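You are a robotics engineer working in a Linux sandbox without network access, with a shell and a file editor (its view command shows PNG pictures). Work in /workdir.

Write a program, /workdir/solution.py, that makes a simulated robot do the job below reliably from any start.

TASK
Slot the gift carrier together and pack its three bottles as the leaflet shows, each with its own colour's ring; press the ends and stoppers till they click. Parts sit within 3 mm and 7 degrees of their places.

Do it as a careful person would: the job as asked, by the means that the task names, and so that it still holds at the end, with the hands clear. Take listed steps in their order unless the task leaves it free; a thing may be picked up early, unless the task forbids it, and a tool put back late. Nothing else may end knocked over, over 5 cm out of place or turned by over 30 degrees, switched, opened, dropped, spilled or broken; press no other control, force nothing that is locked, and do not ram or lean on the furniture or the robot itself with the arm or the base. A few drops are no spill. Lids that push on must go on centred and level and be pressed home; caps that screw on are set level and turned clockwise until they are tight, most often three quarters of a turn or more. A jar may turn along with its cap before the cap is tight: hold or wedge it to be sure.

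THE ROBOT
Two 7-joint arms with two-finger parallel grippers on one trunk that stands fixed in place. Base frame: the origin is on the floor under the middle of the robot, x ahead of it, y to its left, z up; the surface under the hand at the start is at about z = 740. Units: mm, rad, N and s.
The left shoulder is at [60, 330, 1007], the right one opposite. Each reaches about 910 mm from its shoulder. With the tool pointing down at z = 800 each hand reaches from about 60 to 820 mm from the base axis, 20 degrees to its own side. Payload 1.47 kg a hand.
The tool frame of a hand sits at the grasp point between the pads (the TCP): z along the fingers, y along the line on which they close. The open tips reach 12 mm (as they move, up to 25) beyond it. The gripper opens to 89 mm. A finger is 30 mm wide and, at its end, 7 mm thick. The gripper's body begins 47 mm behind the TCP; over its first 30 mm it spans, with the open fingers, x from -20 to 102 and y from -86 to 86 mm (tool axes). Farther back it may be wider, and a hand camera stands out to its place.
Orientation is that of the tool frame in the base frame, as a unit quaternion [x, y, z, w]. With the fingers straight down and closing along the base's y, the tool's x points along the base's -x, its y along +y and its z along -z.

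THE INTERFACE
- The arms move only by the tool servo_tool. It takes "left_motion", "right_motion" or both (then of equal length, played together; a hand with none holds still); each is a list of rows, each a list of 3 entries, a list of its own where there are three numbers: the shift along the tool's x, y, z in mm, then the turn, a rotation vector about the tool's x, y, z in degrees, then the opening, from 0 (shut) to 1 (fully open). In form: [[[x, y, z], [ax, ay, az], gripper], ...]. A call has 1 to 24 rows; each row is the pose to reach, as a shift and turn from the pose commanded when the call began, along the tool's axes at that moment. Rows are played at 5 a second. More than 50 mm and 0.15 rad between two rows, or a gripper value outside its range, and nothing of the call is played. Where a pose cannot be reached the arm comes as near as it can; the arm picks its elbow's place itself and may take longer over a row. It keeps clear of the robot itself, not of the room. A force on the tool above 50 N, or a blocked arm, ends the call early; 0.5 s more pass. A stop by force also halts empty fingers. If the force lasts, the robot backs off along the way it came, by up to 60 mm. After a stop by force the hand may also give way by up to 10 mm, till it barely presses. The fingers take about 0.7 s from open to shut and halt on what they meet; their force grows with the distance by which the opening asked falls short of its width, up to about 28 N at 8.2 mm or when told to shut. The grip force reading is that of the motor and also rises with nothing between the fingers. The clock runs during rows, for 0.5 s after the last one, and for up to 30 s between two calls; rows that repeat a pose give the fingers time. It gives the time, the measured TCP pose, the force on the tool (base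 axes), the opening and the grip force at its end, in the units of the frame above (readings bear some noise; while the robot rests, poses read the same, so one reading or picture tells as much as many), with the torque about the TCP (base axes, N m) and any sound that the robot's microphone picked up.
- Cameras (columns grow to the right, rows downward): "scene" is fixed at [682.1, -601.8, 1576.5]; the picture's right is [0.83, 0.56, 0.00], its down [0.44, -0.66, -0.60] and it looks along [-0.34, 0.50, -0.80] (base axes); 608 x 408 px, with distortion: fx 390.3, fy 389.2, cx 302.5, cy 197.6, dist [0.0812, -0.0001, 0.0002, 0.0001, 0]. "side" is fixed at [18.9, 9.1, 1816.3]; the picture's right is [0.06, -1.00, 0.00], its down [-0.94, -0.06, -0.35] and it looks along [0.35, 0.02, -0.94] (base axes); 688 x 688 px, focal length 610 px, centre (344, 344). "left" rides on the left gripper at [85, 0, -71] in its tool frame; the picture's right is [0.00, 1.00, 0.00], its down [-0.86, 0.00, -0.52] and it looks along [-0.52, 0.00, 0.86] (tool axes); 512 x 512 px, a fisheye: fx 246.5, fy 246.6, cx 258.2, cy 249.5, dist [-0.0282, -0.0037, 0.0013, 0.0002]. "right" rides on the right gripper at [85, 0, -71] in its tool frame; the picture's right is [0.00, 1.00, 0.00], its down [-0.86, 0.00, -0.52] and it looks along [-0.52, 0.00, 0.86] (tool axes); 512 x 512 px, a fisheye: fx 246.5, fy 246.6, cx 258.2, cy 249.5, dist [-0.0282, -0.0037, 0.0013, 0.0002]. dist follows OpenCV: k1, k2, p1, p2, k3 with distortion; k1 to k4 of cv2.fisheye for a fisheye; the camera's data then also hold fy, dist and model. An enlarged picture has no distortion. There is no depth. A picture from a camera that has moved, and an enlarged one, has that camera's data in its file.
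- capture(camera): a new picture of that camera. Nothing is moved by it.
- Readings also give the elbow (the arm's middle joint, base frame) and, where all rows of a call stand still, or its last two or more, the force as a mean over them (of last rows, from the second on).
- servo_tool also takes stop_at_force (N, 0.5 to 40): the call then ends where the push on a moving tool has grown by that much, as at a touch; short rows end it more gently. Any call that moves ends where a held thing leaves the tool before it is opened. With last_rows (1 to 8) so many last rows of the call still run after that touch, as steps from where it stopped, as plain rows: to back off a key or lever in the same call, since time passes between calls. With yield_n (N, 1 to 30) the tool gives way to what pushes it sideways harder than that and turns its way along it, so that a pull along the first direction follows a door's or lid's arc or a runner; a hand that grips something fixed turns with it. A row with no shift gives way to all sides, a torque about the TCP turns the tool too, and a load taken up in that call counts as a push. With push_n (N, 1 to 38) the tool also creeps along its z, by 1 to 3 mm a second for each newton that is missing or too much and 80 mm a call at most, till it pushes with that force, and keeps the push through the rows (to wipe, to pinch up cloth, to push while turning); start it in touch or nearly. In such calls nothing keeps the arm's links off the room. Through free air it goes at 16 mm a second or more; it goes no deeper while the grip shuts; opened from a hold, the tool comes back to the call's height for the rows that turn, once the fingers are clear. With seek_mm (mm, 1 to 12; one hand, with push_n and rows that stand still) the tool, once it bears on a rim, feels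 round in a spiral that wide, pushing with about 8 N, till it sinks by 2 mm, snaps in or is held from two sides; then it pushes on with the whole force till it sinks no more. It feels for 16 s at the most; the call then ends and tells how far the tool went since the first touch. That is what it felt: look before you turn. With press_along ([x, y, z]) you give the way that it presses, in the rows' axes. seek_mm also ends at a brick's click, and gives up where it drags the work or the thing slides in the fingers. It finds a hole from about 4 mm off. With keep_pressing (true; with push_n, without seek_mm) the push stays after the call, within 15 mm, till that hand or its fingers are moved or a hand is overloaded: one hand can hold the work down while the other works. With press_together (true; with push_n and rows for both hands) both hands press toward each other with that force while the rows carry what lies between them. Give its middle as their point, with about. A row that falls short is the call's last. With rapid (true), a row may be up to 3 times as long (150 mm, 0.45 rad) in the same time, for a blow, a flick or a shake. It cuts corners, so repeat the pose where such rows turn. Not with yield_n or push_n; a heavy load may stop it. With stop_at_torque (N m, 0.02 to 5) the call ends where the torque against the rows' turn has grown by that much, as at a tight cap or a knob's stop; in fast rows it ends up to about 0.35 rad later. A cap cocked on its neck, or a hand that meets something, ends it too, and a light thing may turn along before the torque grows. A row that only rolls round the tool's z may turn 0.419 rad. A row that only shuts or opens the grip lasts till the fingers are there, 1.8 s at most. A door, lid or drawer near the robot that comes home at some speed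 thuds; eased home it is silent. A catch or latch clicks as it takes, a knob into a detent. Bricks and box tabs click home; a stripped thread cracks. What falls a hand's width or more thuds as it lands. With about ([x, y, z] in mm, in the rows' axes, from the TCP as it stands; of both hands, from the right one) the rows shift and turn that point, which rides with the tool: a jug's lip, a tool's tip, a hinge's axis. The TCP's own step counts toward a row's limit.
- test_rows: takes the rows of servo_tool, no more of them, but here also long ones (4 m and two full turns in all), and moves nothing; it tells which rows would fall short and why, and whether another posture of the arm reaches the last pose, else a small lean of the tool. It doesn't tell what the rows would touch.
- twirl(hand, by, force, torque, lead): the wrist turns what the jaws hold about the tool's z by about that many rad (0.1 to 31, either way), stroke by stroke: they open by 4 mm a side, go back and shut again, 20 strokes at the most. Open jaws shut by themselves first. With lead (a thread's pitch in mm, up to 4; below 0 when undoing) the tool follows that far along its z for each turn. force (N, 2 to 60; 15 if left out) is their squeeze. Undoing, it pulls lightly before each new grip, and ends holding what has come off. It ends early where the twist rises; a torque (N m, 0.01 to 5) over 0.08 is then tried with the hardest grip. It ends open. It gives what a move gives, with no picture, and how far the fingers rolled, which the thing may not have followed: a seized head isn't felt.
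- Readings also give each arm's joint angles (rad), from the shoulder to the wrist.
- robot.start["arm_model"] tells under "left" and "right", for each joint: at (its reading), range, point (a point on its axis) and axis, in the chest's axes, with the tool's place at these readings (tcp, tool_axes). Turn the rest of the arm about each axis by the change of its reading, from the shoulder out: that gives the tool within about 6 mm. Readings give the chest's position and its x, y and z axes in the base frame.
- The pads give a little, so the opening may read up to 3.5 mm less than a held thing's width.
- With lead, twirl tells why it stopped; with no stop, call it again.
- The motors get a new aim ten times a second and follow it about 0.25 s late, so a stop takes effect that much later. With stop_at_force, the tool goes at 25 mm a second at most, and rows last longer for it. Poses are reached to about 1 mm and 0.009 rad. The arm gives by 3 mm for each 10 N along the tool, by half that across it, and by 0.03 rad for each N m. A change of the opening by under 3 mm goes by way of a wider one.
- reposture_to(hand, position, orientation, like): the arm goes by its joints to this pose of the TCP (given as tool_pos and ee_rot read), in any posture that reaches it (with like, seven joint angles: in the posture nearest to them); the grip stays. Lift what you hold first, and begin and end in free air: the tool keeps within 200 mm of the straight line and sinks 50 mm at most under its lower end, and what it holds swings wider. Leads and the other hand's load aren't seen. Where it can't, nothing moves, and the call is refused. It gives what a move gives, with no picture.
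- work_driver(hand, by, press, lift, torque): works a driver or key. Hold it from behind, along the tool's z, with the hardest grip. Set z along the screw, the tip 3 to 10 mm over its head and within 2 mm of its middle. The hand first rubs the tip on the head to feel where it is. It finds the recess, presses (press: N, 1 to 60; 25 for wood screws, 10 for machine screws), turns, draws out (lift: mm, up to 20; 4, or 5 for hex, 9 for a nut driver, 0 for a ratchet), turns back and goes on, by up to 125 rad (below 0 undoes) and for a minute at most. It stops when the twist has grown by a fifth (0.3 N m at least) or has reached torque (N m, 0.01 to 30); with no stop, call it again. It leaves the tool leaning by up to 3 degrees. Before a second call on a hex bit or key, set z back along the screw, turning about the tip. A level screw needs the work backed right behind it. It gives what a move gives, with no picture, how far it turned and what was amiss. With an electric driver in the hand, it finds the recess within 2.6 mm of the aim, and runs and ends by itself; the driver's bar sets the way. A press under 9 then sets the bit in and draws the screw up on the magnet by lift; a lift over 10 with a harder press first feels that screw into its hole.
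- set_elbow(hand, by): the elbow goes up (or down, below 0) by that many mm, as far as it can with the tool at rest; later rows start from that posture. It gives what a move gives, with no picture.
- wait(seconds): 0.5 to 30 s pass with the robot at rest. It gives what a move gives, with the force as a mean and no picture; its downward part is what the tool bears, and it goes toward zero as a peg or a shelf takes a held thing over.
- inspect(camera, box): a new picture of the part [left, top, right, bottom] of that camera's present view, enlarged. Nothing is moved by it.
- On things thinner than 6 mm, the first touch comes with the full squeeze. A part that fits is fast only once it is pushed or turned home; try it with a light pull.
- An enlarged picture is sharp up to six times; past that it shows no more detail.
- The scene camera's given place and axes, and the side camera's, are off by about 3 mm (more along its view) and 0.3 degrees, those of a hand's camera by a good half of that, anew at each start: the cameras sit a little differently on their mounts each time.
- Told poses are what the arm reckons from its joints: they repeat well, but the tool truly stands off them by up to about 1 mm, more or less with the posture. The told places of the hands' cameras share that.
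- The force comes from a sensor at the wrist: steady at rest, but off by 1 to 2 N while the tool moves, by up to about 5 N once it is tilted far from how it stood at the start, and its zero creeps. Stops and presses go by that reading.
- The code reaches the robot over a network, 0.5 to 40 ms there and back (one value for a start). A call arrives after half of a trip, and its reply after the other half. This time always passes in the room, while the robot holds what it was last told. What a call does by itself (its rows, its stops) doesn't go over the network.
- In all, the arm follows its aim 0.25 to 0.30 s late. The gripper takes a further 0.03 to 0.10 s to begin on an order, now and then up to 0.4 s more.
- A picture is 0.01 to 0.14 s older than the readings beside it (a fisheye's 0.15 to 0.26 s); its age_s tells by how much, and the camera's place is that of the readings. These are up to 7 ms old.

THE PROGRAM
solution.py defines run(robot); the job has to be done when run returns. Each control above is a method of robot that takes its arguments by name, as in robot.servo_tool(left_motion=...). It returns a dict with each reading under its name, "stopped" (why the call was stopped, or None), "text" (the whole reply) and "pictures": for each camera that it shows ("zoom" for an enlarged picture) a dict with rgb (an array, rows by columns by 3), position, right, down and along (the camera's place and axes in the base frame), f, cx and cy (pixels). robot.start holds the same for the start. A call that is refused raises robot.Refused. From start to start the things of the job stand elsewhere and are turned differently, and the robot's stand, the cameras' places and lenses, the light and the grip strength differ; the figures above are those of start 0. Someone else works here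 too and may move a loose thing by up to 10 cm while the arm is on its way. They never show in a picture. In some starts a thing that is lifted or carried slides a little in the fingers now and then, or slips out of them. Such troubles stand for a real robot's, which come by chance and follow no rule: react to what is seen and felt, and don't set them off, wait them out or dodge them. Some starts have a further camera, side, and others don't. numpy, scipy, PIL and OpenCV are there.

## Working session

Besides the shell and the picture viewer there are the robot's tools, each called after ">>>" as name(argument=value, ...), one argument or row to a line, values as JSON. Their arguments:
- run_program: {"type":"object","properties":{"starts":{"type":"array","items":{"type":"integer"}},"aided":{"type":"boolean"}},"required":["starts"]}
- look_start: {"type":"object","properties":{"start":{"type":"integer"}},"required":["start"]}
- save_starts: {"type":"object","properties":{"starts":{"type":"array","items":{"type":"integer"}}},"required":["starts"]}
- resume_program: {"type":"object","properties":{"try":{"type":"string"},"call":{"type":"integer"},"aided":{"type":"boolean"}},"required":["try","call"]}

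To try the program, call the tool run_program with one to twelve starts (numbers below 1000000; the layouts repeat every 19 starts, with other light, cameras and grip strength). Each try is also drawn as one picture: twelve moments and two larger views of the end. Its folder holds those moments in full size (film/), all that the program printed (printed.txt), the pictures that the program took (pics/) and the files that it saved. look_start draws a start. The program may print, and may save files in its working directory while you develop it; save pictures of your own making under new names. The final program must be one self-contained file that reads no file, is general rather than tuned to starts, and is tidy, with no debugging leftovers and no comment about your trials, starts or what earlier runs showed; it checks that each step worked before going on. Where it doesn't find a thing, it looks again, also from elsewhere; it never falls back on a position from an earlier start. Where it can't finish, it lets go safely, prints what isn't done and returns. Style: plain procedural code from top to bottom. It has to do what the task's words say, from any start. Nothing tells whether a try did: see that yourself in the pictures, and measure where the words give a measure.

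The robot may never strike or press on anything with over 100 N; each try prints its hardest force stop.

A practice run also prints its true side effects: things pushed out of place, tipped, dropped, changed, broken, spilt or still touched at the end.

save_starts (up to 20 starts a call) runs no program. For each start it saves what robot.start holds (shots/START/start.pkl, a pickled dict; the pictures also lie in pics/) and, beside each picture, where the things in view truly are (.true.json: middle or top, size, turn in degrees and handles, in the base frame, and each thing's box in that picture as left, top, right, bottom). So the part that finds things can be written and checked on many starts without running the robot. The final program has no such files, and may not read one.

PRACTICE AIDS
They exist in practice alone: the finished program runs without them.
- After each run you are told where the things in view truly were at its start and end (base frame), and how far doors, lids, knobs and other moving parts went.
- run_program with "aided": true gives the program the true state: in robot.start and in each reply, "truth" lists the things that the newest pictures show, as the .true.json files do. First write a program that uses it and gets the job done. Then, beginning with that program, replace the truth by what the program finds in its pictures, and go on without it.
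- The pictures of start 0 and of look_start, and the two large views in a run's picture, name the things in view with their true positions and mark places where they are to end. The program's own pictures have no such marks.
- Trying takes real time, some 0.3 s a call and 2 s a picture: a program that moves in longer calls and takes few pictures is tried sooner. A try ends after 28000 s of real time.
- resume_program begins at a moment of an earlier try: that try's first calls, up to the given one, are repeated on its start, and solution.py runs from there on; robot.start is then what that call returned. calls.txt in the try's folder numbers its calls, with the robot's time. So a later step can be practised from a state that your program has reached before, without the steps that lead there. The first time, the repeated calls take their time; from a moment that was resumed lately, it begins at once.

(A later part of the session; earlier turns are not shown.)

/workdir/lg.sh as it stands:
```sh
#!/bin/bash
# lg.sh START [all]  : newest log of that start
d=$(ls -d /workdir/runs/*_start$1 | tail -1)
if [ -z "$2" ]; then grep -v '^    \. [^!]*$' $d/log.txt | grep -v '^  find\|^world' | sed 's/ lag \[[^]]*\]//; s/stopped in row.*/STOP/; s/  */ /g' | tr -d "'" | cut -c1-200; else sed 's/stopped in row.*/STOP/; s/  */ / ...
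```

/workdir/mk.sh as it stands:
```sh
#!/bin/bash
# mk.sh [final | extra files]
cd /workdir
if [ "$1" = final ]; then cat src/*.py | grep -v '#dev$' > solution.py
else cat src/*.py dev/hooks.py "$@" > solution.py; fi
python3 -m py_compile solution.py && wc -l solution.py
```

```bash
cd /workdir; ./mk.sh
```

```text
1731 solution.py
```

>>> run_program(
  starts=[5,2,14],
  aided=true,
)

```text
start 5: the program ran to its end; ended at 726 s after 399 calls; force stops 0; side effects: none; picture: runs/024_start5/film.png
truly, at the start (base frame, mm): carrier floor middle [492.0, 0.0, 748.0], turned 117.0 degrees; carrier side middle [427.0, 295.0, 771.0], turned -90.0 degrees; carrier divider middle [625.0, 299.0, 772.0], turned -90.0 degrees; handle peg middle [368.0, 184.0, 757.0], turned 3.0 degrees; carrier side middle [472.0, 295.0, 771.0], turned -90.0 degrees; carrier divider middle [625.0, 253.0, 772.0], turned -90.0 degrees; handle peg middle [620.0, 13.0, 757.0], turned 136.0 degrees; handle bar middle [527.0, 295.0, 762.0], turned -90.0 degrees; red gift bottle middle [617.0, -280.0, 821.0], turned -89.0 degrees; red neck ring middle [489.0, -369.0, 752.0], turned 144.0 degrees; yellow gift bottle middle [618.0, -360.0, 821.0], turned -89.0 degrees; yellow neck ring middle [648.0, -93.0, 746.0], turned 129.0 degrees; blue gift bottle middle [504.0, -205.0, 821.0], turned -45.0 degrees; blue neck ring middle [752.0, -242.0, 746.0], turned -58.0 degrees; carrier end middle [625.0, 395.0, 853.0], turned -90.0 degrees; carrier end middle [625.0, 347.0, 853.0], turned -90.0 degrees
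truly, at the end (base frame, mm): carrier floor middle [492.0, -1.0, 748.0], turned 117.0 degrees; carrier side middle [520.0, 13.0, 789.0], turned -63.0 degrees; carrier divider middle [479.0, 27.0, 800.0], turned -63.0 degrees; handle peg middle [443.0, 94.0, 943.0], turned 90.0 degrees; carrier side middle [465.0, -15.0, 789.0], turned -63.0 degrees; carrier divider middle [506.0, -28.0, 800.0], turned -63.0 degrees; handle peg middle [541.0, -96.0, 943.0], turned 56.0 degrees; handle bar middle [492.0, 0.0, 938.0], turned -63.0 degrees; red gift bottle middle [464.0, 56.0, 831.0], turned 27.0 degrees; red neck ring middle [465.0, 55.0, 870.0], turned -52.0 degrees; yellow gift bottle middle [493.0, 0.0, 831.0], turned 12.0 degrees; yellow neck ring middle [494.0, -1.0, 870.0], turned -96.0 degrees; blue gift bottle middle [520.0, -54.0, 831.0], turned -169.0 degrees; blue neck ring middle [521.0, -56.0, 870.0], turned -139.0 degrees; carrier end middle [535.0, -85.0, 852.0], turned -63.0 degrees; carrier end middle [450.0, 84.0, 852.0], turned -63.0 degrees
Not seen in its place: divider
Not seen in its place: divider
Not seen in its place: bar

start 2: the program ran to its end; ended at 676 s after 367 calls; force stops 0; side effects: none; picture: runs/024_start2/film.png
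truly, at the start (base frame, mm): carrier floor middle [530.0, 31.0, 748.0], turned -89.0 degrees; carrier side middle [427.0, 295.0, 771.0], turned -90.0 degrees; carrier divider middle [625.0, 299.0, 772.0], turned -90.0 degrees; handle peg middle [363.0, 325.0, 757.0], turned 59.0 degrees; carrier side middle [472.0, 295.0, 771.0], turned -90.0 degrees; carrier divider middle [625.0, 253.0, 772.0], turned -90.0 degrees; handle peg middle [374.0, 236.0, 757.0], turned -75.0 degrees; handle bar middle [431.0, 19.0, 746.0], turned 78.0 degrees; red gift bottle middle [757.0, -314.0, 815.0], turned -55.0 degrees; red neck ring middle [493.0, -376.0, 752.0], turned 29.0 degrees; yellow gift bottle middle [625.0, -286.0, 821.0], turned -32.0 degrees; yellow neck ring middle [646.0, -376.0, 752.0], turned -131.0 degrees; blue gift bottle middle [639.0, 49.0, 815.0], turned 71.0 degrees; blue neck ring middle [619.0, -200.0, 752.0], turned -80.0 degrees; carrier end middle [625.0, 395.0, 853.0], turned -90.0 degrees; carrier end middle [625.0, 347.0, 853.0], turned -90.0 degrees
truly, at the end (base frame, mm): carrier floor middle [530.0, 31.0, 748.0], turned -88.0 degrees; carrier side middle [562.0, 32.0, 789.0], turned 92.0 degrees; carrier divider middle [530.0, 62.0, 800.0], turned 92.0 degrees; handle peg middle [363.0, 325.0, 757.0], turned 59.0 degrees; carrier side middle [500.0, 30.0, 789.0], turned -88.0 degrees; carrier divider middle [532.0, 0.0, 800.0], turned -88.0 degrees; handle peg middle [374.0, 236.0, 757.0], turned -75.0 degrees; handle bar middle [431.0, 18.0, 746.0], turned 77.0 degrees; red gift bottle middle [529.0, 93.0, 831.0], turned 36.0 degrees; red neck ring middle [529.0, 93.0, 870.0], turned 167.0 degrees; yellow gift bottle middle [531.0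, 31.0, 831.0], turned 42.0 degrees; yellow neck ring middle [530.0, 31.0, 870.0], turned -43.0 degrees; blue gift bottle middle [532.0, -31.0, 831.0], turned 12.0 degrees; blue neck ring middle [532.0, -30.0, 870.0], turned 116.0 degrees; carrier end middle [533.0, -63.0, 852.0], turned -89.0 degrees; carrier end middle [528.0, 126.0, 852.0], turned -88.0 degrees
Not done: bar, peg, peg

start 14: the program ran to its end; ended at 722 s after 401 calls; force stops 0; side effects: none; picture: runs/024_start14/film.png
truly, at the start (base frame, mm): carrier floor middle [533.0, 41.0, 748.0], turned 6.0 degrees; carrier side middle [414.0, 260.0, 771.0], turned -87.0 degrees; carrier divider middle [612.0, 274.0, 772.0], turned -87.0 degrees; handle peg middle [808.0, 203.0, 757.0], turned 16.0 degrees; carrier side middle [459.0, 262.0, 771.0], turned -87.0 degrees; carrier divider middle [614.0, 228.0, 772.0], turned -87.0 degrees; handle peg middle [443.0, -62.0, 757.0], turned -29.0 degrees; handle bar middle [514.0, 265.0, 762.0], turned -87.0 degrees; red gift bottle middle [630.0, -335.0, 821.0], turned -90.0 degrees; red neck ring middle [497.0, -513.0, 746.0], turned -134.0 degrees; yellow gift bottle middle [536.0, -103.0, 815.0], turned -43.0 degrees; yellow neck ring middle [412.0, -140.0, 746.0], turned -86.0 degrees; blue gift bottle middle [599.0, -254.0, 821.0], turned -32.0 degrees; blue neck ring middle [383.0, -65.0, 746.0], turned -150.0 degrees; carrier end middle [607.0, 370.0, 853.0], turned -87.0 degrees; carrier end middle [610.0, 322.0, 853.0], turned -87.0 degrees
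truly, at the end (base frame, mm): carrier floor middle [535.0, 42.0, 748.0], turned 6.0 degrees; carrier side middle [539.0, 11.0, 789.0], turned 6.0 degrees; carrier divider middle [566.0, 44.0, 800.0], turned -174.0 degrees; handle peg middle [429.0, 31.0, 943.0], turned -104.0 degrees; carrier side middle [532.0, 72.0, 789.0], turned 6.0 degrees; carrier divider middle [504.0, 38.0, 800.0], turned -174.0 degrees; handle peg middle [641.0, 53.0, 943.0], turned -80.0 degrees; handle bar middle [535.0, 42.0, 938.0], turned 6.0 degrees; red gift bottle middle [597.0, 49.0, 831.0], turned -84.0 degrees; red neck ring middle [597.0, 48.0, 870.0], turned -53.0 degrees; yellow gift bottle middle [536.0, 43.0, 831.0], turned -52.0 degrees; yellow neck ring middle [536.0, 42.0, 870.0], turned -129.0 degrees; blue gift bottle middle [474.0, 35.0, 831.0], turned 142.0 degrees; blue neck ring middle [473.0, 34.0, 870.0], turned -158.0 degrees; carrier end middle [629.0, 51.0, 852.0], turned -174.0 degrees; carrier end middle [441.0, 32.0, 852.0], turned -174.0 degrees
```

```bash
cd /workdir; ./lg.sh 5 | sed -n '/STEP red ring/,$p'
```

```text
STEP red ring [62.4 0. ] right tilt 14 0 62.0 5.0 9.7 649
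 see v58 ring 1 met 0.98 share 1.00 (489.1,-368.4,746.5) [ 0.6 -1.2 0.4 0. 0. -0. ] err [0.1 0.6 0.5]
 see v59 ring 1 met 0.95 share 1.00 (489.1,-368.7,746.8) [ 0. -0.2 0.4 0. 0. 0. ] err [0.1 0.3 0.8]
 see v60 floor 10 met 0.87 share 0.93 (491.7,-0.8,740.5,116.6) [ 0.1 0.8 0.3 0.1 -0. 0.1] err [-0.3 0.2 0.5]
 see v61 floor 10 met 0.90 share 1.00 (491.9,-0.7,739.8,116.6) [-0.1 -0.3 -0.5 0. -0.1 -0.1] err [-0. 0.3 -0.2]
 see v61 bottle 1 met 0.00 share 0.00 (464.1,55.1,755.8) [ 0. 0. 0. 0. -0. 0.] err [ 0.1 -1. -0.2]
 held v61 ring [1. 0.92] [-0.1 0.2 -0.3 -0. -0. -0. ] [-0.1 0.2 -0.7 -0. 1. -0. ]
 feel [0. 0.] [-0.25 -0.62 5.44]
 home? 4.8 False
STEP yellow ring [0. 0.] right tilt 0 0 62.0 5.0 5.8 684
 see v62 ring 1 met 0.84 share 1.00 (647.8,-92.8,741.2) [ 0.4 -0.3 0.7 0. 0. -0. ] err [-0.2 0.2 1.2]
 see v63 ring 1 met 0.81 share 1.00 (647.6,-93.0,741.1) [-0.2 -0.1 -0.1 0. 0. -0. ] err [-0.4 0. 1.1]
 see v64 floor 11 met 0.81 share 1.00 (491.9,-0.3,739.7,116.5) [ 0.4 -0.1 -0.2 0.1 0. -0. ] err [-0.1 0.7 -0.3]
 see v65 floor 11 met 0.85 share 1.00 (492.2,-0.4,739.6,116.5) [-0.2 -0.2 -0.2 0. 0. 0. ] err [ 0.2 0.6 -0.4]
 see v65 bottle 1 met 0.90 share 1.00 (492.4,-0.2,755.5) [ 0.2 -0.3 -0.1 0. 0. -0. ] err [-0.5 -0.1 -0.5]
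 held v65 ring [0.89 0.83] [-0.1 0.2 0.1 -0. -0. 0. ] [-1. 0.2 1.2 -0. -0.9 0. ]
 feel [0. 0.] [ 0.21 -0.29 4.93]
 home? 5.0 False
STEP blue ring [-62.4 0. ] right tilt 14 0 62.0 5.0 8.7 719
 see v66 ring 1 met 0.94 share 1.00 (752.2,-240.9,740.6) [ 0.3 -0.2 0.5 -0. 0. 0. ] err [0.2 1.1 0.6]
 see v67 ring 1 met 0.93 share 1.00 (752.3,-241.1,740.5) [ 0.1 -0.2 -0.1 -0. 0. -0. ] err [0.3 0.9 0.5]
 see v68 floor 12 met 0.87 share 0.97 (491.8,0.5,740.3,116.7) [ 1. -0.1 0.5 -0. -0. 0.1] err [-0.2 1.5 0.3]
 see v69 floor 12 met 0.91 share 1.00 (491.4,0.6,740.0,116.6) [ 0.3 0.3 -0.2 -0. -0. -0.1] err [-0.6 1.6 -0. ]
 see v69 bottle 1 met 0.00 share 0.00 (519.3,-55.2,755.9) [ 0. 0. 0. -0. 0. 0.] err [-0.7 -0.2 -0.1]
 held v69 ring [0.93 0.88] [ 0. 0.2 -0.2 -0. -0. -0. ] [ 1.2 0.3 -0.9 -0. -0.2 -0. ]
 feel [0. 0.] [ 0.22 -0.36 5.69]
 home? 5.4 False
STEP dark stopper [62.4 0. ] right tilt 0 0 43.5 0.0 5.6 750
 see v70 stopper 1 met 0.86 share 0.89 (575.4,-505.0,740.1) [ 1. -0.5 -0.4 0. 0. 0. ] 
 see v71 stopper 1 met 0.90 share 0.87 (575.3,-505.2,740.3) [-0.1 -0.3 0.2 0. 0. 0. ] 
 see v72 floor 13 met 0.84 share 1.00 (492.2,-0.5,740.1,116.6) [-1.4 -0.2 0.1 0. -0. -0. ] err [0.2 0.5 0.1]
 see v73 floor 13 met 0.94 share 1.00 (492.4,-0.9,739.8,116.6) [-0.5 -0. -0.3 0. 0. 0.1] err [ 0.4 0.1 -0.2]
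 see v73 bottle 1 met 0.00 share 0.00 (464.4,54.9,755.8) [ 0. 0. 0. -0. 0. 0.] err [ 0.4 -1.1 -0.2]
 held v73 stopper [1.02 0.99] [ 0.2 0.1 0.2 -0. 0. -0. ] [ 0.4 0.1 0.1 -0. 0.2 -0. ]
 feel [0. 0.] [ 0.01 -0.27 5.47]
 . 532 r n5 force=16.0 [465.3 56.2 931.4] F [-2.1 -1.4 11.4] w 27.5 ! heard: snap
 home? 0.3 True
STEP dark stopper [0. 0.] right tilt 0 0 43.5 0.0 5.0 786
 see v74 stopper 1 met 0.92 share 0.97 (409.1,-324.2,747.0) [ 0.7 -1.2 -0.2 0. 0. 0. ] 
 see v75 stopper 1 met 0.93 share 0.91 (408.9,-324.4,746.3) [-0.2 -0.2 -0.6 -0. 0. 0. ] 
 see v76 floor 14 met 0.80 share 1.00 (491.8,-0.6,739.8,116.5) [ 0.6 0.4 -0.1 0. 0. -0.2] err [-0.2 0.4 -0.2]
 see v77 floor 14 met 0.85 share 1.00 (492.1,-1.1,739.7,116.1) [-0.6 -0.1 -0.2 0. -0. -0.4] err [ 0.1 -0.1 -0.3]
 see v77 bottle 1 met 0.96 share 0.92 (492.4,-0.7,755.6) [ 0.1 -0.1 0. -0.1 0.2 0. ] err [-0.7 -0.4 -0.4]
 held v77 stopper [0.99 0.93] [-0.5 0.2 -0.1 -0. -0.1 -0. ] [-1.3 0.2 0.9 -0. -0.6 -0. ]
 feel [0. 0.] [0.01 0. 5.92]
 . 560 r n5 force=16.0 [493.9 1.2 932. ] F [-2.4 -1.9 11.3] w 27.5 ! heard: snap
 home? 0.7 True
STEP dark stopper [-62.4 0. ] right tilt 0 0 43.5 0.0 6.2 818
 see v78 stopper 1 met 0.92 share 0.82 (720.9,-369.1,739.5) [ 0.9 -0.7 -0.3 -0. 0. 0. ] 
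 see v79 stopper 1 met 0.92 share 0.85 (721.0,-369.0,740.3) [ 0.1 0. 0.9 0. 0. -0. ] 
 see v80 floor 15 met 0.82 share 1.00 (492.0,-0.0,740.0,117.0) [ 1. -0.4 0.1 0. -0. 0.8] err [ 0. 1. -0.]
 see v81 floor 15 met 0.89 share 1.00 (492.4,0.1,740.0,116.7) [-0.1 -0.4 0. 0. 0.1 -0.3] err [ 0.4 1.1 -0. ]
 see v81 bottle 1 met 0.97 share 0.88 (520.2,-55.4,756.0,L0.4) [-0.3 -0.1 -0.1 -0.1 -0.3 -0. ] err [ 0.1 0.1 -0. ]
 held v81 stopper [0.91 0.85] [-0.4 0.2 0.1 -0. -0.1 0. ] [-1.4 0.2 1.2 -0. -0.5 0. ]
 feel [0. 0.] [ 0.56 -0.14 4.86]
 . 589 r n5 force=16.0 [521.5 -52.9 931.9] F [-2.9 -1.4 12.1] w 27.5 ! heard: snap
 home? 0.4 True
STEP dark bar [0. 0.] left tilt 0 -117 32.0 0 5.6 854
 see v82 bar 1 met 1.01 share 0.99 (527.1,294.8,757.5,90.1,L1.4) [-0. 0.6 0. -0. -0. 0.1] err [-0. -0.2 1.5]
 see v83 bar 1 met 1.02 share 0.97 (527.2,294.8,756.8,90.1,L1.4) [-0. -0. -0.6 0. 0.1 -0. ] err [ 0. -0.2 0.8]
 see v84 floor 16 met 0.90 share 1.00 (492.7,-0.6,740.1,116.9) [-0.8 0. 0.1 -0. -0. 0.3] err [0.7 0.4 0.1]
 held v84 bar [1.08 1.02] [ 0.1 0. 0.1 -0. 0. -0. ] [-0.3 0. 0.5 -0. 0.3 -0.1]
 feel [0. 0.] [0.72 0.92 5.11]
 feel [0. 0.] [ 0.12 -0.01 5.48]
 bar to go 24.4
 bar to go 0.1
STEP green peg [106.6 0. ] left tilt 0 0 29.0 11.5 5.8 922
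 see v85 peg 1 met 0.85 share 0.94 (369.1,184.4,740.8) [ 0.2 0.4 -0.3 0. 0. 0. ] err [1.1 0.4 0.3]
 see v86 peg 1 met 0.90 share 0.85 (368.9,184.3,740.8) [-0.1 -0.1 -0. -0. 0. 0. ] err [0.9 0.2 0.3]
 see v87 floor 17 met 0.77 share 1.00 (493.2,-0.9,740.2,116.9) [-0.5 -0.3 0.1 0. 0. -0. ] err [1.2 0.1 0.2]
 see v88 floor 17 met 0.84 share 1.00 (493.7,-0.5,740.0,117.5) [ 0.1 -0.6 -0.1 0. 0.1 0.6] err [ 1.7 0.5 -0. ]
 see v88 bar 1 met 0.99 share 0.86 (493.2,-0.3,932.0,-62.6) [-0.3 -0.3 0. 0. -0. -0.1] err [ 1.2 -0.2 -0. ]
 held v88 peg [0.9 0.83] [-0.1 0. 0.1 -0. -0. 0. ] [-1.1 0.1 1.2 -0. 0.4 0. ]
 feel [0. 0.] [0.28 0.44 5.12]
 home? 12.0 False
STEP green peg [-106.6 0. ] right tilt 0 0 29.0 11.5 6.1 958
 see v89 peg 1 met 0.90 share 0.96 (619.8,11.8,740.2) [-0.5 -1.1 -0.3 0. 0. 0. ] err [-0.2 -1.2 -0.3]
 see v90 peg 1 met 0.78 share 0.87 (619.3,12.5,739.7) [-0.5 0.7 -0.5 0. 0. -0. ] err [-0.7 -0.5 -0.8]
 see v91 floor 18 met 0.88 share 1.00 (491.9,0.7,740.3,116.6) [ 1.9 1. 0.3 0. -0. -0.8] err [-0.1 1.7 0.3]
 see v92 floor 18 met 0.93 share 1.00 (492.1,0.9,740.4,116.5) [ 0.1 -0.3 0.2 -0.1 -0.1 -0.2] err [0.1 1.9 0.4]
 see v92 bar 1 met 0.99 share 0.97 (491.7,0.7,932.4,-63.6) [ 0.1 -0. -0. 0. 0. -0. ] err [-0.3 0.6 0.4]
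 held v92 peg [0.92 0.88] [-0.1 0.1 -0. 0. 0. -0. ] [-0.9 0.1 0.7 0. 0.8 -0. ]
 . 696 r n5 force=3.0 [539.5 -94.4 989.4] F [-0.1 -0.8 -0.4] w 12.8 ! STOP
 feel [0. 0.] [-0.08 0.44 2.4 ]
 feel [ 0. -0.5] [-0.25 -0.21 5.1 ]
 home? 12.1 False
 see v94 floor 19 met 0.64 share 1.00 (491.8,-0.1,740.2,117.0) [-0.8 0.7 -0.1 -0. -0. 0.5] err [-0.2 0.9 0.2]
 see v94 end 1 met 0.76 share 0.78 (535.8,-85.2,745.0,26.3,L0.3) [ 0.6 -1.3 -0.1 -0.2 -0.2 -0.7] err [ 0.3 -0.1 -0. ]
 see v94 end 1 met 0.83 share 0.86 (448.6,84.6,747.1,27.3,L0.4) [-0.2 0.5 1.7 0.3 -0.1 0.3] err [-1.3 -0.2 2.1]
 see v94 divider 1 met 0.75 share 0.90 (477.2,27.0,778.6,26.7) [-0.7 -0.4 4.8 0.1 0. -0.2] err [-1.8 -0. 4.6]
 see v94 divider 1 met 0.75 share 0.70 (504.7,-27.7,777.6,26.9) [-1. 0.8 3.8 -0.1 0. -0. ] err [-1.3 0.3 3.6]
 see v94 side 1 met 0.80 share 0.96 (463.4,-13.7,760.9,-63.2,L0.3) [-0.8 -0.5 -2.8 -0.3 0.1 -0.2] err [-1.5 1.3 -3.1]
 see v94 side 1 met 0.81 share 0.58 (520.2,13.9,764.2,-63.1) [ 0.4 0.6 0.4 -0.1 0.1 -0.1] err [0.2 0.8 0.2]
 see v94 bottle 1 met 0.72 share 0.93 (463.6,56.3,757.2) [ 0.7 -0.4 0.9 -0.1 0.2 0. ] err [-0.7 0.3 1.2]
 see v94 bottle 1 met 0.54 share 0.60 (492.4,-0.0,753.4,L0.6) [-0.4 -0.2 -2.7 -0.1 0.4 0. ] err [-1. 0.6 -2.6]
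 see v94 bottle 1 met 0.66 share 0.78 (519.8,-54.7,753.6) [-0.7 0.2 -2.5 -0.2 0.1 -0. ] err [-0. -0.4 -2.4]
 see v94 ring 1 met 0.79 share 1.00 (465.3,54.9,864.4) [-1.2 -1.4 0.1 -0.2 0.1 0. ] err [ 0.3 -0.1 0.4] tilt 3
 see v94 ring 1 met 0.65 share 1.00 (493.2,-0.6,866.6) [-0.3 -1.3 2.5 -0. -0. -0. ] err [-0.8 0.4 2.6] tilt 3
 see v94 ring 1 met 0.78 share 1.00 (520.7,-55.2,864.9) [-0.3 0.9 0.7 0.2 -0.2 -0. ] err [-0.3 0.8 0.9] tilt 2
 see v94 stopper 1 met 0.67 share 0.58 (463.0,55.7,895.0) [ 0.6 0.2 0.7 -0. 0. 0. ] 
 see v94 stopper 1 met 0.72 share 0.53 (492.8,0.6,891.8) [ 0.8 -0.6 -2.3 -0.1 -0.1 -0. ] 
 see v94 stopper 1 met 0.66 share 0.79 (519.6,-54.1,892.0) [ 0.9 -0.3 -2.1 -0. 0. -0. ] 
 see v94 peg 1 met 0.64 share 0.83 (540.1,-95.4,925.5) [ 0.3 0.4 -0.6 0. -0. -0. ] err [-0.9 0.5 -1. ]
 see v94 peg 1 met 0.78 share 0.88 (442.8,94.5,926.9) [-0.4 0.1 0.6 0. -0.1 -0. ] err [-0.2 0.4 0.4]
 see v94 bar 1 met 0.90 share 0.89 (492.5,0.2,927.3,-63.1,L0.3) [-0. 1.2 -4.9 -0.3 0.2 0.1] err [ 0.5 0.1 -4.7]
END 1021.8455801010132
```

```bash
cd /workdir; ./lg.sh 2 all | sed -n '/STEP dark bar/,$p' | head -60; ./lg.sh 2 | tail -20
```

```text
STEP dark bar [0. 0.] right tilt 0 -117 32.0 0 5.2 857
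 . 617 r n10 [405.6 -95.4 938.7] lag [-0.4 0.1 1.2 -0. -0.2 -0.1] F [-0.2 0.6 0.4] w 31.7
 see v82 bar 1 met 1.04 share 0.95 (431.5,19.1,740.1,77.5,L0.5) [ 0. -0.9 -0.1 0. -0. -0.1] err [0.5 0.1 0.1]
 . 619 r n8 [405.6 -94.7 792.4] lag [ 0.2 -0.8 0.8 -0. -0.2 -0.2] F [-0.3 0.4 0.5] w 31.7
 see v83 bar 1 met 1.04 share 0.94 (431.5,19.1,739.8,77.4,L0.5) [-0. -0. -0.3 0. -0. -0.1] err [ 0.5 0.1 -0.2]
 . 621 r n5 force=7 [405.8 -95. 765.5] lag [ 0. -0.4 1.3 -0. -0.2 0.2] F [-0.2 0.5 0.3] w 31.7
 . 622 r n4 [405.8 -95.1 765.4] lag [-0.1 -0.4 1.4 -0. -0.2 0.2] F [-0.4 0.7 0.2] w 16.0
 . 624 r n7 force=20 [406.4 -94.8 794.5] lag [ 0.4 0.2 -0. -0. -0.2 0.1] F [-0.1 0.3 0.5] w 0.0
 . 626 r n4 [406.4 -94.8 794.4] lag [ 0.4 0.2 0.1 -0. -0.2 0.1] F [-0.2 0.3 0.4] w 32.0
 . 627 r n2 [406.3 -95.2 792.3] lag [-0.1 0.1 0.5 -0. -0.2 0.2] F [0.1 0.1 0.5] w 32.0
STEP dark bar [0. 0.] right tilt 0 -117 32.0 0 5.2 872
 . 630 r n9 [406.5 -95.4 939.5] lag [-0.6 0.2 0.4 -0. -0.2 -0. ] F [-0.2 0.4 0.5] w 32.0
 see v84 bar 1 met 0.52 share 0.91 (432.4,19.9,768.9,77.2,L0.5) [ 0.5 -0.2 -0.1 0. -0. -0.1] err [ 1.4 1.9 28.9]
 . 632 r n7 [406.7 -94.6 821.4] lag [-0.3 0.2 0.5 0.1 0.3 -0.1] F [-0.1 0.1 0.7] w 32.0
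 see v85 bar 1 met 0.54 share 0.82 (430.5,20.2,768.9,77.1,L0.5) [-0.1 1.9 0. -0. 0. -0.1] err [-0.4 2.2 28.9]
 . 634 r n5 force=7 [404.6 -93.5 795.6] lag [ 0.3 -0.1 0.3 0.1 0.3 -0.1] F [0.1 0.6 0.5] w 32.0
 . 636 r n4 [404.6 -93.6 795.7] lag [ 0.2 -0.1 0.2 0.1 0.3 -0.1] F [0.2 0.3 0.6] w 0.0
 . 638 r n4 [404.6 -93.6 795.7] lag [ 0.2 -0. 0.1 0.1 0.3 -0.1] F [0. 0.3 0.4] w 32.0
 . 639 r n3 [404.4 -94. 821.8] lag [-0.2 -0.2 0.1 -0.2 -0.1 0. ] F [-0.6 -0.2 0.2] w 32.0
STEP dark bar [0. 0.] right tilt 0 -117 32.0 0 5.2 883
 . 641 r n8 [404.7 -94. 939.4] lag [-0.1 0.1 0.5 -0.1 -0.1 -0.1] F [-0.1 -0.1 0.4] w 32.0
 see v86 bar 1 met 0.50 share 0.90 (432.3,20.2,768.7,77.2,L0.5) [ 0.4 -1.7 -0.1 0. -0. 0.1] err [ 1.3 2.2 28.7]
 . 643 r n7 [406.5 -93. 822. ] lag [ 0.9 -0.2 -0.3 -0.1 -0.1 -0.1] F [0.1 0.2 0.4] w 32.0
 see v87 bar 1 met 0.52 share 0.82 (430.5,20.7,768.8,77.0,L0.5) [ 0. 1.8 0. -0. -0. -0.1] err [-0.5 2.7 28.8]
 . 645 r n5 force=7 [404.5 -93.1 795.7] lag [ 0.3 -0. 0. -0.1 -0.1 -0.2] F [-0.3 0.6 0.6] w 32.0
 . 647 r n4 [404.4 -93.2 795.6] lag [ 0.2 -0.1 0.1 -0.1 -0.1 0.4] F [0. 0.5 0.6] w 0.0
 . 649 r n4 [404.4 -93.2 795.6] lag [ 0.1 -0.1 0.1 -0.1 -0.1 0.3] F [0. 0.6 0.4] w 32.0
 . 650 r n3 [404.4 -93.5 822. ] lag [-0.1 -0.1 -0.3 0.1 0.3 -0.1] F [-0.1 -0.1 0.6] w 32.0
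STEP dark bar [0. 0.] right tilt 0 -117 32.0 0 5.2 893
 . 652 r n8 [405.2 -93.2 940.1] lag [ 0.3 0.7 -0.2 0.2 0.2 -0.1] F [-0.2 0.4 0. ] w 32.0
 see v88 bar 1 met 0.57 share 0.96 (434.0,25.8,768.1,76.7,L0.5) [ 5.7 -2.3 -0.7 0. -0.1 -0.3] err [ 3. 7.8 28.1]
 . 654 r n7 [407.3 -88.5 820.4] lag [-0.3 0.1 0.5 0.1 0.2 -0. ] F [0.3 0.4 0.4] w 32.0
 see v89 bar 1 met 0.56 share 0.90 (432.6,26.8,767.7,76.9,L0.5) [ 0.7 1.6 -0.4 -0. -0.1 0.2] err [ 1.6 8.8 27.7]
 . 656 r n5 force=7 [406.5 -87.7 794.5] lag [-0.4 0.3 -0.1 0.1 0.1 0.2] F [-0.3 0.4 0.5] w 32.0
 . 658 r n4 [406.5 -87.7 794.5] lag [-0.4 0.3 -0.1 0.1 0.1 0.2] F [-0.2 0.5 0.6] w 0.0
 . 660 r n4 [406.5 -87.7 794.5] lag [-0.3 0.2 -0.1 0. 0.1 0.1] F [-0.1 0.4 0.4] w 32.0
 . 661 r n3 [406. -87.6 820.1] lag [-0.4 -0.2 0.3 0.1 0.1 0.2] F [0.2 0.4 0.2] w 32.0
STEP dark bar [0. 0.] right tilt 0 -117 32.0 0 5.2 904
 . 664 r n8 [406. -86.9 940.2] lag [ 0.3 -0.4 -0.3 -0.1 -0.2 -0.2] F [-0.3 0.1 -0.2] w 32.0
 see v90 bar 1 met 0.55 share 0.96 (433.8,27.1,766.8,76.9,L0.5) [ 0.6 -1.2 -0.9 0. -0.1 -0.1] err [ 2.9 9.1 26.8]
 . 666 r n7 [407.3 -86.1 819.8] lag [ 0.8 -0.3 -0.5 -0.1 -0.3 -0.2] F [0.1 0.3 0.6] w 32.0
 see v91 bar 1 met 0.41 share 0.92 (434.0,27.0,766.0,76.5,L0.6) [-0.1 -0.2 -0.8 0. -0.1 -0.4] err [ 3. 8.9 26. ]
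 . 668 r n5 force=7 [406.7 -87.1 792.6] lag [-0.1 -0.1 -0.3 0.1 -0. -0.1] F [-0.3 0.5 0.4] w 32.0
 . 669 r n4 [406.7 -87.1 792.6] lag [-0.1 -0.1 -0.3 0.1 -0. -0.1] F [-0.3 0.3 0.5] w 0.0
 . 671 r n4 [406.7 -87.1 792.6] lag [-0.1 -0.1 -0.2 0.1 -0. -0.1] F [-0.1 0.4 0.5] w 32.0
 . 672 r n3 [406.9 -87.5 818.2] lag [-0.5 0.2 0.1 0.1 -0. -0.1] F [0.2 0.2 0.6] w 32.0
 . 676 r n19 [ 338.5 -449. 1130. ] lag [-1.5 -1. 0. 0. 0. -0.1] F [-0.2 0.4 0.4] w 32.0
END 918.1843461990356
 held v81 stopper [0.87 0.82] [-0.2 -0. 0. 0. -0.1 -0. ] [-0.8 -0. 0.8 0. -0.5 -0. ]
 feel [0. 0.] [ 0.46 -0.1 5.27]
 . 610 r n5 force=16.0 [532.9 -30.2 932. ] F [-2.2 -0.8 10.7] w 27.5 ! heard: snap
 home? 0.0 True
STEP dark bar [0. 0.] right tilt 0 -117 32.0 0 5.2 857
 see v82 bar 1 met 1.04 share 0.95 (431.5,19.1,740.1,77.5,L0.5) [ 0. -0.9 -0.1 0. -0. -0.1] err [0.5 0.1 0.1]
 see v83 bar 1 met 1.04 share 0.94 (431.5,19.1,739.8,77.4,L0.5) [-0. -0. -0.3 0. -0. -0.1] err [ 0.5 0.1 -0.2]
STEP dark bar [0. 0.] right tilt 0 -117 32.0 0 5.2 872
 see v84 bar 1 met 0.52 share 0.91 (432.4,19.9,768.9,77.2,L0.5) [ 0.5 -0.2 -0.1 0. -0. -0.1] err [ 1.4 1.9 28.9]
 see v85 bar 1 met 0.54 share 0.82 (430.5,20.2,768.9,77.1,L0.5) [-0.1 1.9 0. -0. 0. -0.1] err [-0.4 2.2 28.9]
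STEP dark bar [0. 0.] right tilt 0 -117 32.0 0 5.2 883
 see v86 bar 1 met 0.50 share 0.90 (432.3,20.2,768.7,77.2,L0.5) [ 0.4 -1.7 -0.1 0. -0. 0.1] err [ 1.3 2.2 28.7]
 see v87 bar 1 met 0.52 share 0.82 (430.5,20.7,768.8,77.0,L0.5) [ 0. 1.8 0. -0. -0. -0.1] err [-0.5 2.7 28.8]
STEP dark bar [0. 0.] right tilt 0 -117 32.0 0 5.2 893
 see v88 bar 1 met 0.57 share 0.96 (434.0,25.8,768.1,76.7,L0.5) [ 5.7 -2.3 -0.7 0. -0.1 -0.3] err [ 3. 7.8 28.1]
 see v89 bar 1 met 0.56 share 0.90 (432.6,26.8,767.7,76.9,L0.5) [ 0.7 1.6 -0.4 -0. -0.1 0.2] err [ 1.6 8.8 27.7]
STEP dark bar [0. 0.] right tilt 0 -117 32.0 0 5.2 904
 see v90 bar 1 met 0.55 share 0.96 (433.8,27.1,766.8,76.9,L0.5) [ 0.6 -1.2 -0.9 0. -0.1 -0.1] err [ 2.9 9.1 26.8]
 see v91 bar 1 met 0.41 share 0.92 (434.0,27.0,766.0,76.5,L0.6) [-0.1 -0.2 -0.8 0. -0.1 -0.4] err [ 3. 8.9 26. ]
END 918.1843461990356
```

View /workdir/runs/024_start5/film.png

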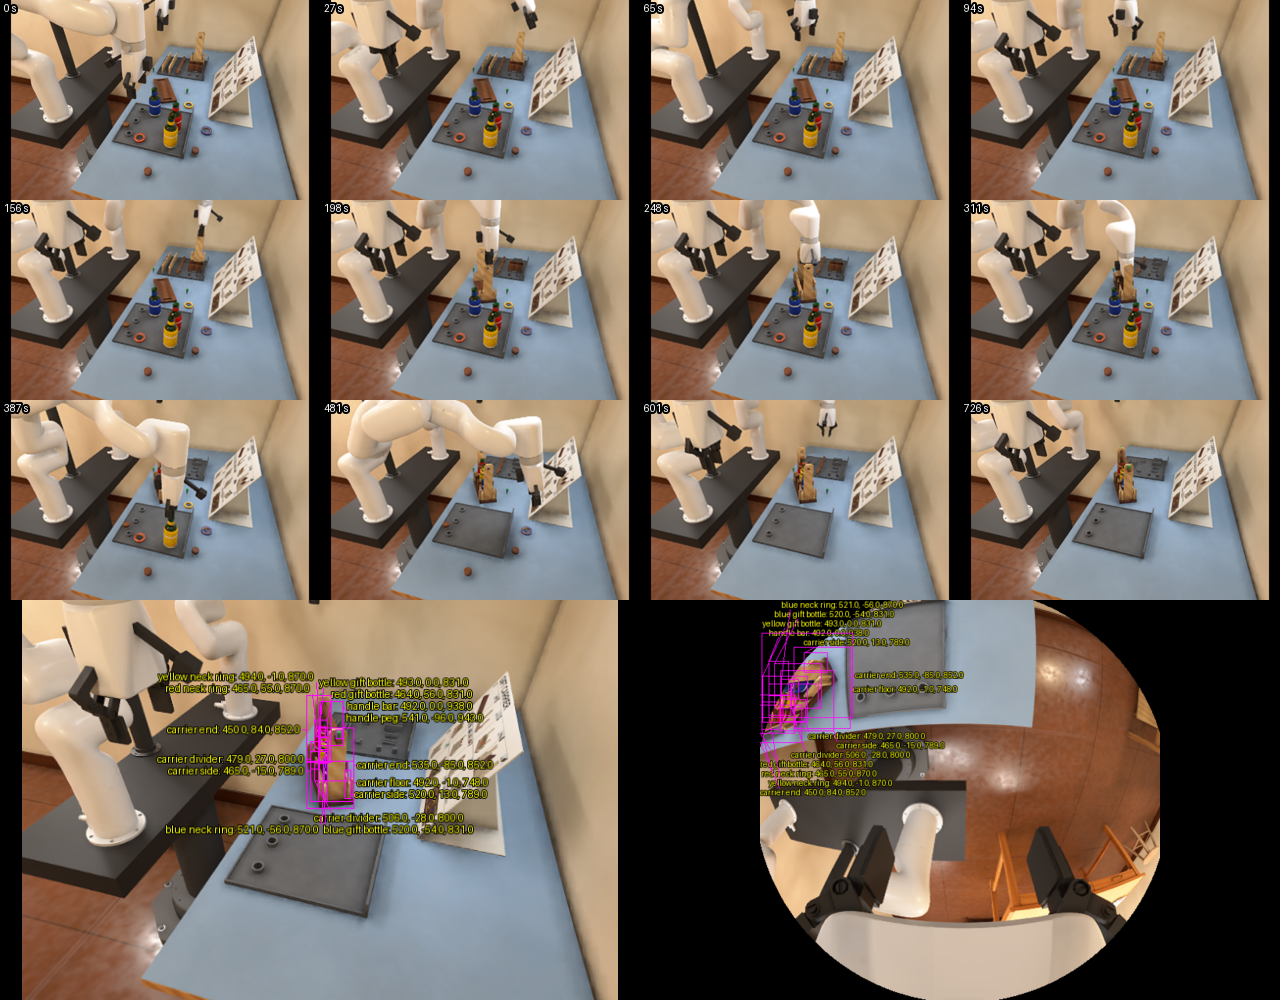

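```bash
cd /workdir
ls runs/024_start2 runs/024_start2/pics | head -20; grep -n '^' runs/024_start2/calls.txt | awk -F: '$1>=325 && $1<=335' | cut -c1-400; ./lg.sh 14 | sed -n '/STEP dark bar/,/see v9[0-9] floor 19/p'; for s in 5 2 14; do ./lg.sh $s | grep -c feel; ./lg.sh $s | grep '!' | grep -v snap; done
```

```text
runs/024_start2:
calls.txt
film
film.png
log.txt
pics
printed.txt
solution.py
views.pkl

runs/024_start2/pics:
000_left.json
000_left.png
000_right.json
000_right.png
000_scene.json
000_scene.png
000_side.json
000_side.png
006_left.json
325:325 613.9 s servo_tool
326:326 616.8 s servo_tool
327:327 616.8 s inspect
328:328 619.0 s servo_tool
329:329 619.0 s inspect
330:330 620.9 s servo_tool
331:331 622.5 s servo_tool
332:332 624.5 s servo_tool
333:333 626.2 s servo_tool
334:334 627.2 s servo_tool
335:335 629.8 s servo_tool
STEP dark bar [0. 0.] left tilt 0 -117 32.0 0 5.6 867
 see v82 bar 1 met 1.03 share 1.00 (514.4,264.9,756.1,92.9) [-0.5 -0.4 0. 0. -0. 0.1] err [ 0.4 -0.1 0.1]
 see v83 bar 1 met 1.03 share 0.98 (514.4,264.9,756.3,93.0) [-0.1 0. 0.3 0. -0. 0.1] err [ 0.4 -0.1 0.3]
 see v84 floor 16 met 0.78 share 0.99 (534.9,43.4,739.9,5.8) [ 0.5 2.6 -0. 0.1 -0. 0.3] err [-0.1 1.4 -0.1]
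 held v84 bar [1.08 1.02] [ 0.2 0.2 0.2 -0. -0. 0.1] [ 0.1 0.2 0.4 -0. -0.2 0.2]
 feel [0. 0.] [-0.48 0.18 4.88]
 feel [0. 0.] [ 1.13 -0.98 5.37]
 bar to go 24.6
 bar to go 0.3
STEP green peg [106.6 0. ] left tilt 14 0 29.0 11.5 9.0 940
 see v85 peg 1 met 0.88 share 0.92 (442.2,-62.2,739.9) [-0.1 0.1 -0.2 0. 0. -0. ] err [-0.8 -0.2 -0.6]
 see v86 peg 1 met 0.87 share 0.92 (442.4,-62.5,740.3) [ 0.2 -0.4 0.4 0. -0. -0. ] err [-0.6 -0.5 -0.2]
 see v87 floor 17 met 0.85 share 1.00 (534.1,41.0,740.1,5.9) [-1. -2.4 0.1 -0. 0. 0.1] err [-0.9 -1. 0.1]
 see v88 floor 17 met 0.91 share 1.00 (534.5,41.0,740.0,6.1) [ 0.4 -0. -0. -0. -0. 0.1] err [-0.5 -1. 0. ]
 see v88 bar 1 met 0.97 share 0.87 (534.3,41.1,932.0,6.1) [-0.1 0.1 0. 0. -0. 0. ] err [ 0.3 -0.9 0. ]
 held v88 peg [0.85 0.89] [ 1.2 0.1 1.3 -0. 0.1 -0. ] [ 0.5 0.2 3.3 -0.2 -2.4 -0.1]
 . 663 l n5 force=3.0 [639.3 52.2 995.1] F [-0.5 0.1 1.1] w 12.8 ! STOP
 feel [0. 0.] [ 0.05 -0.57 2.64]
 . 669 l n5 force=3.0 [640.1 53.3 995.2] F [-0.7 -0.3 1.1] w 12.8 ! STOP
 feel [0. 0.5] [0.67 0.64 2.54]
 feel [-0.75 0.25] [-0.31 -0.22 5.44]
 home? 11.7 False
STEP green peg [-106.6 0. ] left tilt 14 0 29.0 11.5 9.9 989
 see v89 peg 1 met 0.88 share 0.93 (807.9,202.4,740.7) [ 0.1 -0.7 -0.5 0. 0. 0. ] err [-0.1 -0.6 0.2]
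 see v90 peg 1 met 0.91 share 0.92 (807.6,202.4,740.0) [-0.3 0. -0.7 0. -0. 0. ] err [-0.4 -0.6 -0.5]
 see v91 floor 18 met 0.82 share 1.00 (535.6,41.5,740.2,5.9) [ 1.1 0.3 0.2 -0.1 -0. -0.2] err [ 0.6 -0.5 0.2]
 see v92 floor 18 met 0.88 share 1.00 (535.2,40.9,740.0,5.3) [-0.4 -0.5 -0.1 -0. -0. -0.6] err [ 0.2 -1.1 -0. ]
 see v92 bar 1 met 0.98 share 0.59 (535.0,41.2,932.0,5.2) [-0. 0.2 0. -0. 0. -0.1] err [-0. -0.8 0. ]
 held v92 peg [0.95 0.9 ] [-0. 0. 0.1 0. -0. 0. ] [-0.6 0.1 0.7 0. -0.1 0. ]
 feel [0. 0.] [ 0.37 -0.57 5.47]
 home? 11.3 False
 elbow left 95 [-75.9, 341.9, 1270.9]
 see v94 floor 19 met 0.76 share 1.00 (534.6,41.2,739.8,5.9) [-0.6 0.3 -0.2 -0. 0. 0.6] err [-0.4 -0.8 -0.2]
20
 . 225 l n14 force=11.0 [455. 5.3 812.6] F [-0.3 0.9 2.2] w 6.0 ! STOP
 . 254 l n14 force=11.0 [509.9 34.3 813.6] F [ 0.5 -0.3 0.4] w 6.0 ! STOP
 . 282 l n12 force=10.0 [478.7 27.2 823.4] F [0.4 0. 0.2] w 6.0 ! STOP
 . 311 l n12 force=10.0 [506.9 -27.9 823. ] F [0.2 0.1 0.6] w 6.0 ! STOP
 . 696 r n5 force=3.0 [539.5 -94.4 989.4] F [-0.1 -0.8 -0.4] w 12.8 ! STOP
15
 . 260 l n14 force=11.0 [561.6 9. 813.4] F [-0.5 0.2 0.4] w 6.1 ! STOP
 . 294 l n12 force=10.0 [530.2 61.5 827.4] F [-0.3 0.5 0.8] w 6.1 ! STOP
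 . 327 l n12 force=10.0 [532.1 -0.1 828.5] F [0.2 0. 0.2] w 6.1 ! STOP
 . 399 l n19 force=8.0 [531.7 -25.5 909.6] F [-0.5 0. -0.7] w 25.6 ! STOP
21
 . 228 l n14 force=11.0 [506.3 69.2 813.7] F [-0.2 0. 0.3] w 6.0 ! STOP
 . 258 l n14 force=11.0 [513.9 7.4 812.5] F [0.2 0.3 0.4] w 6.0 ! STOP
 . 288 l n12 force=10.0 [564.8 43.8 822.1] F [0.2 0.2 0.3] w 6.0 ! STOP
 . 318 l n12 force=10.0 [504.3 37.7 822.4] F [0.3 0.4 0.4] w 6.0 ! STOP
 . 663 l n5 force=3.0 [639.3 52.2 995.1] F [-0.5 0.1 1.1] w 12.8 ! STOP
 . 669 l n5 force=3.0 [640.1 53.3 995.2] F [-0.7 -0.3 1.1] w 12.8 ! STOP
```

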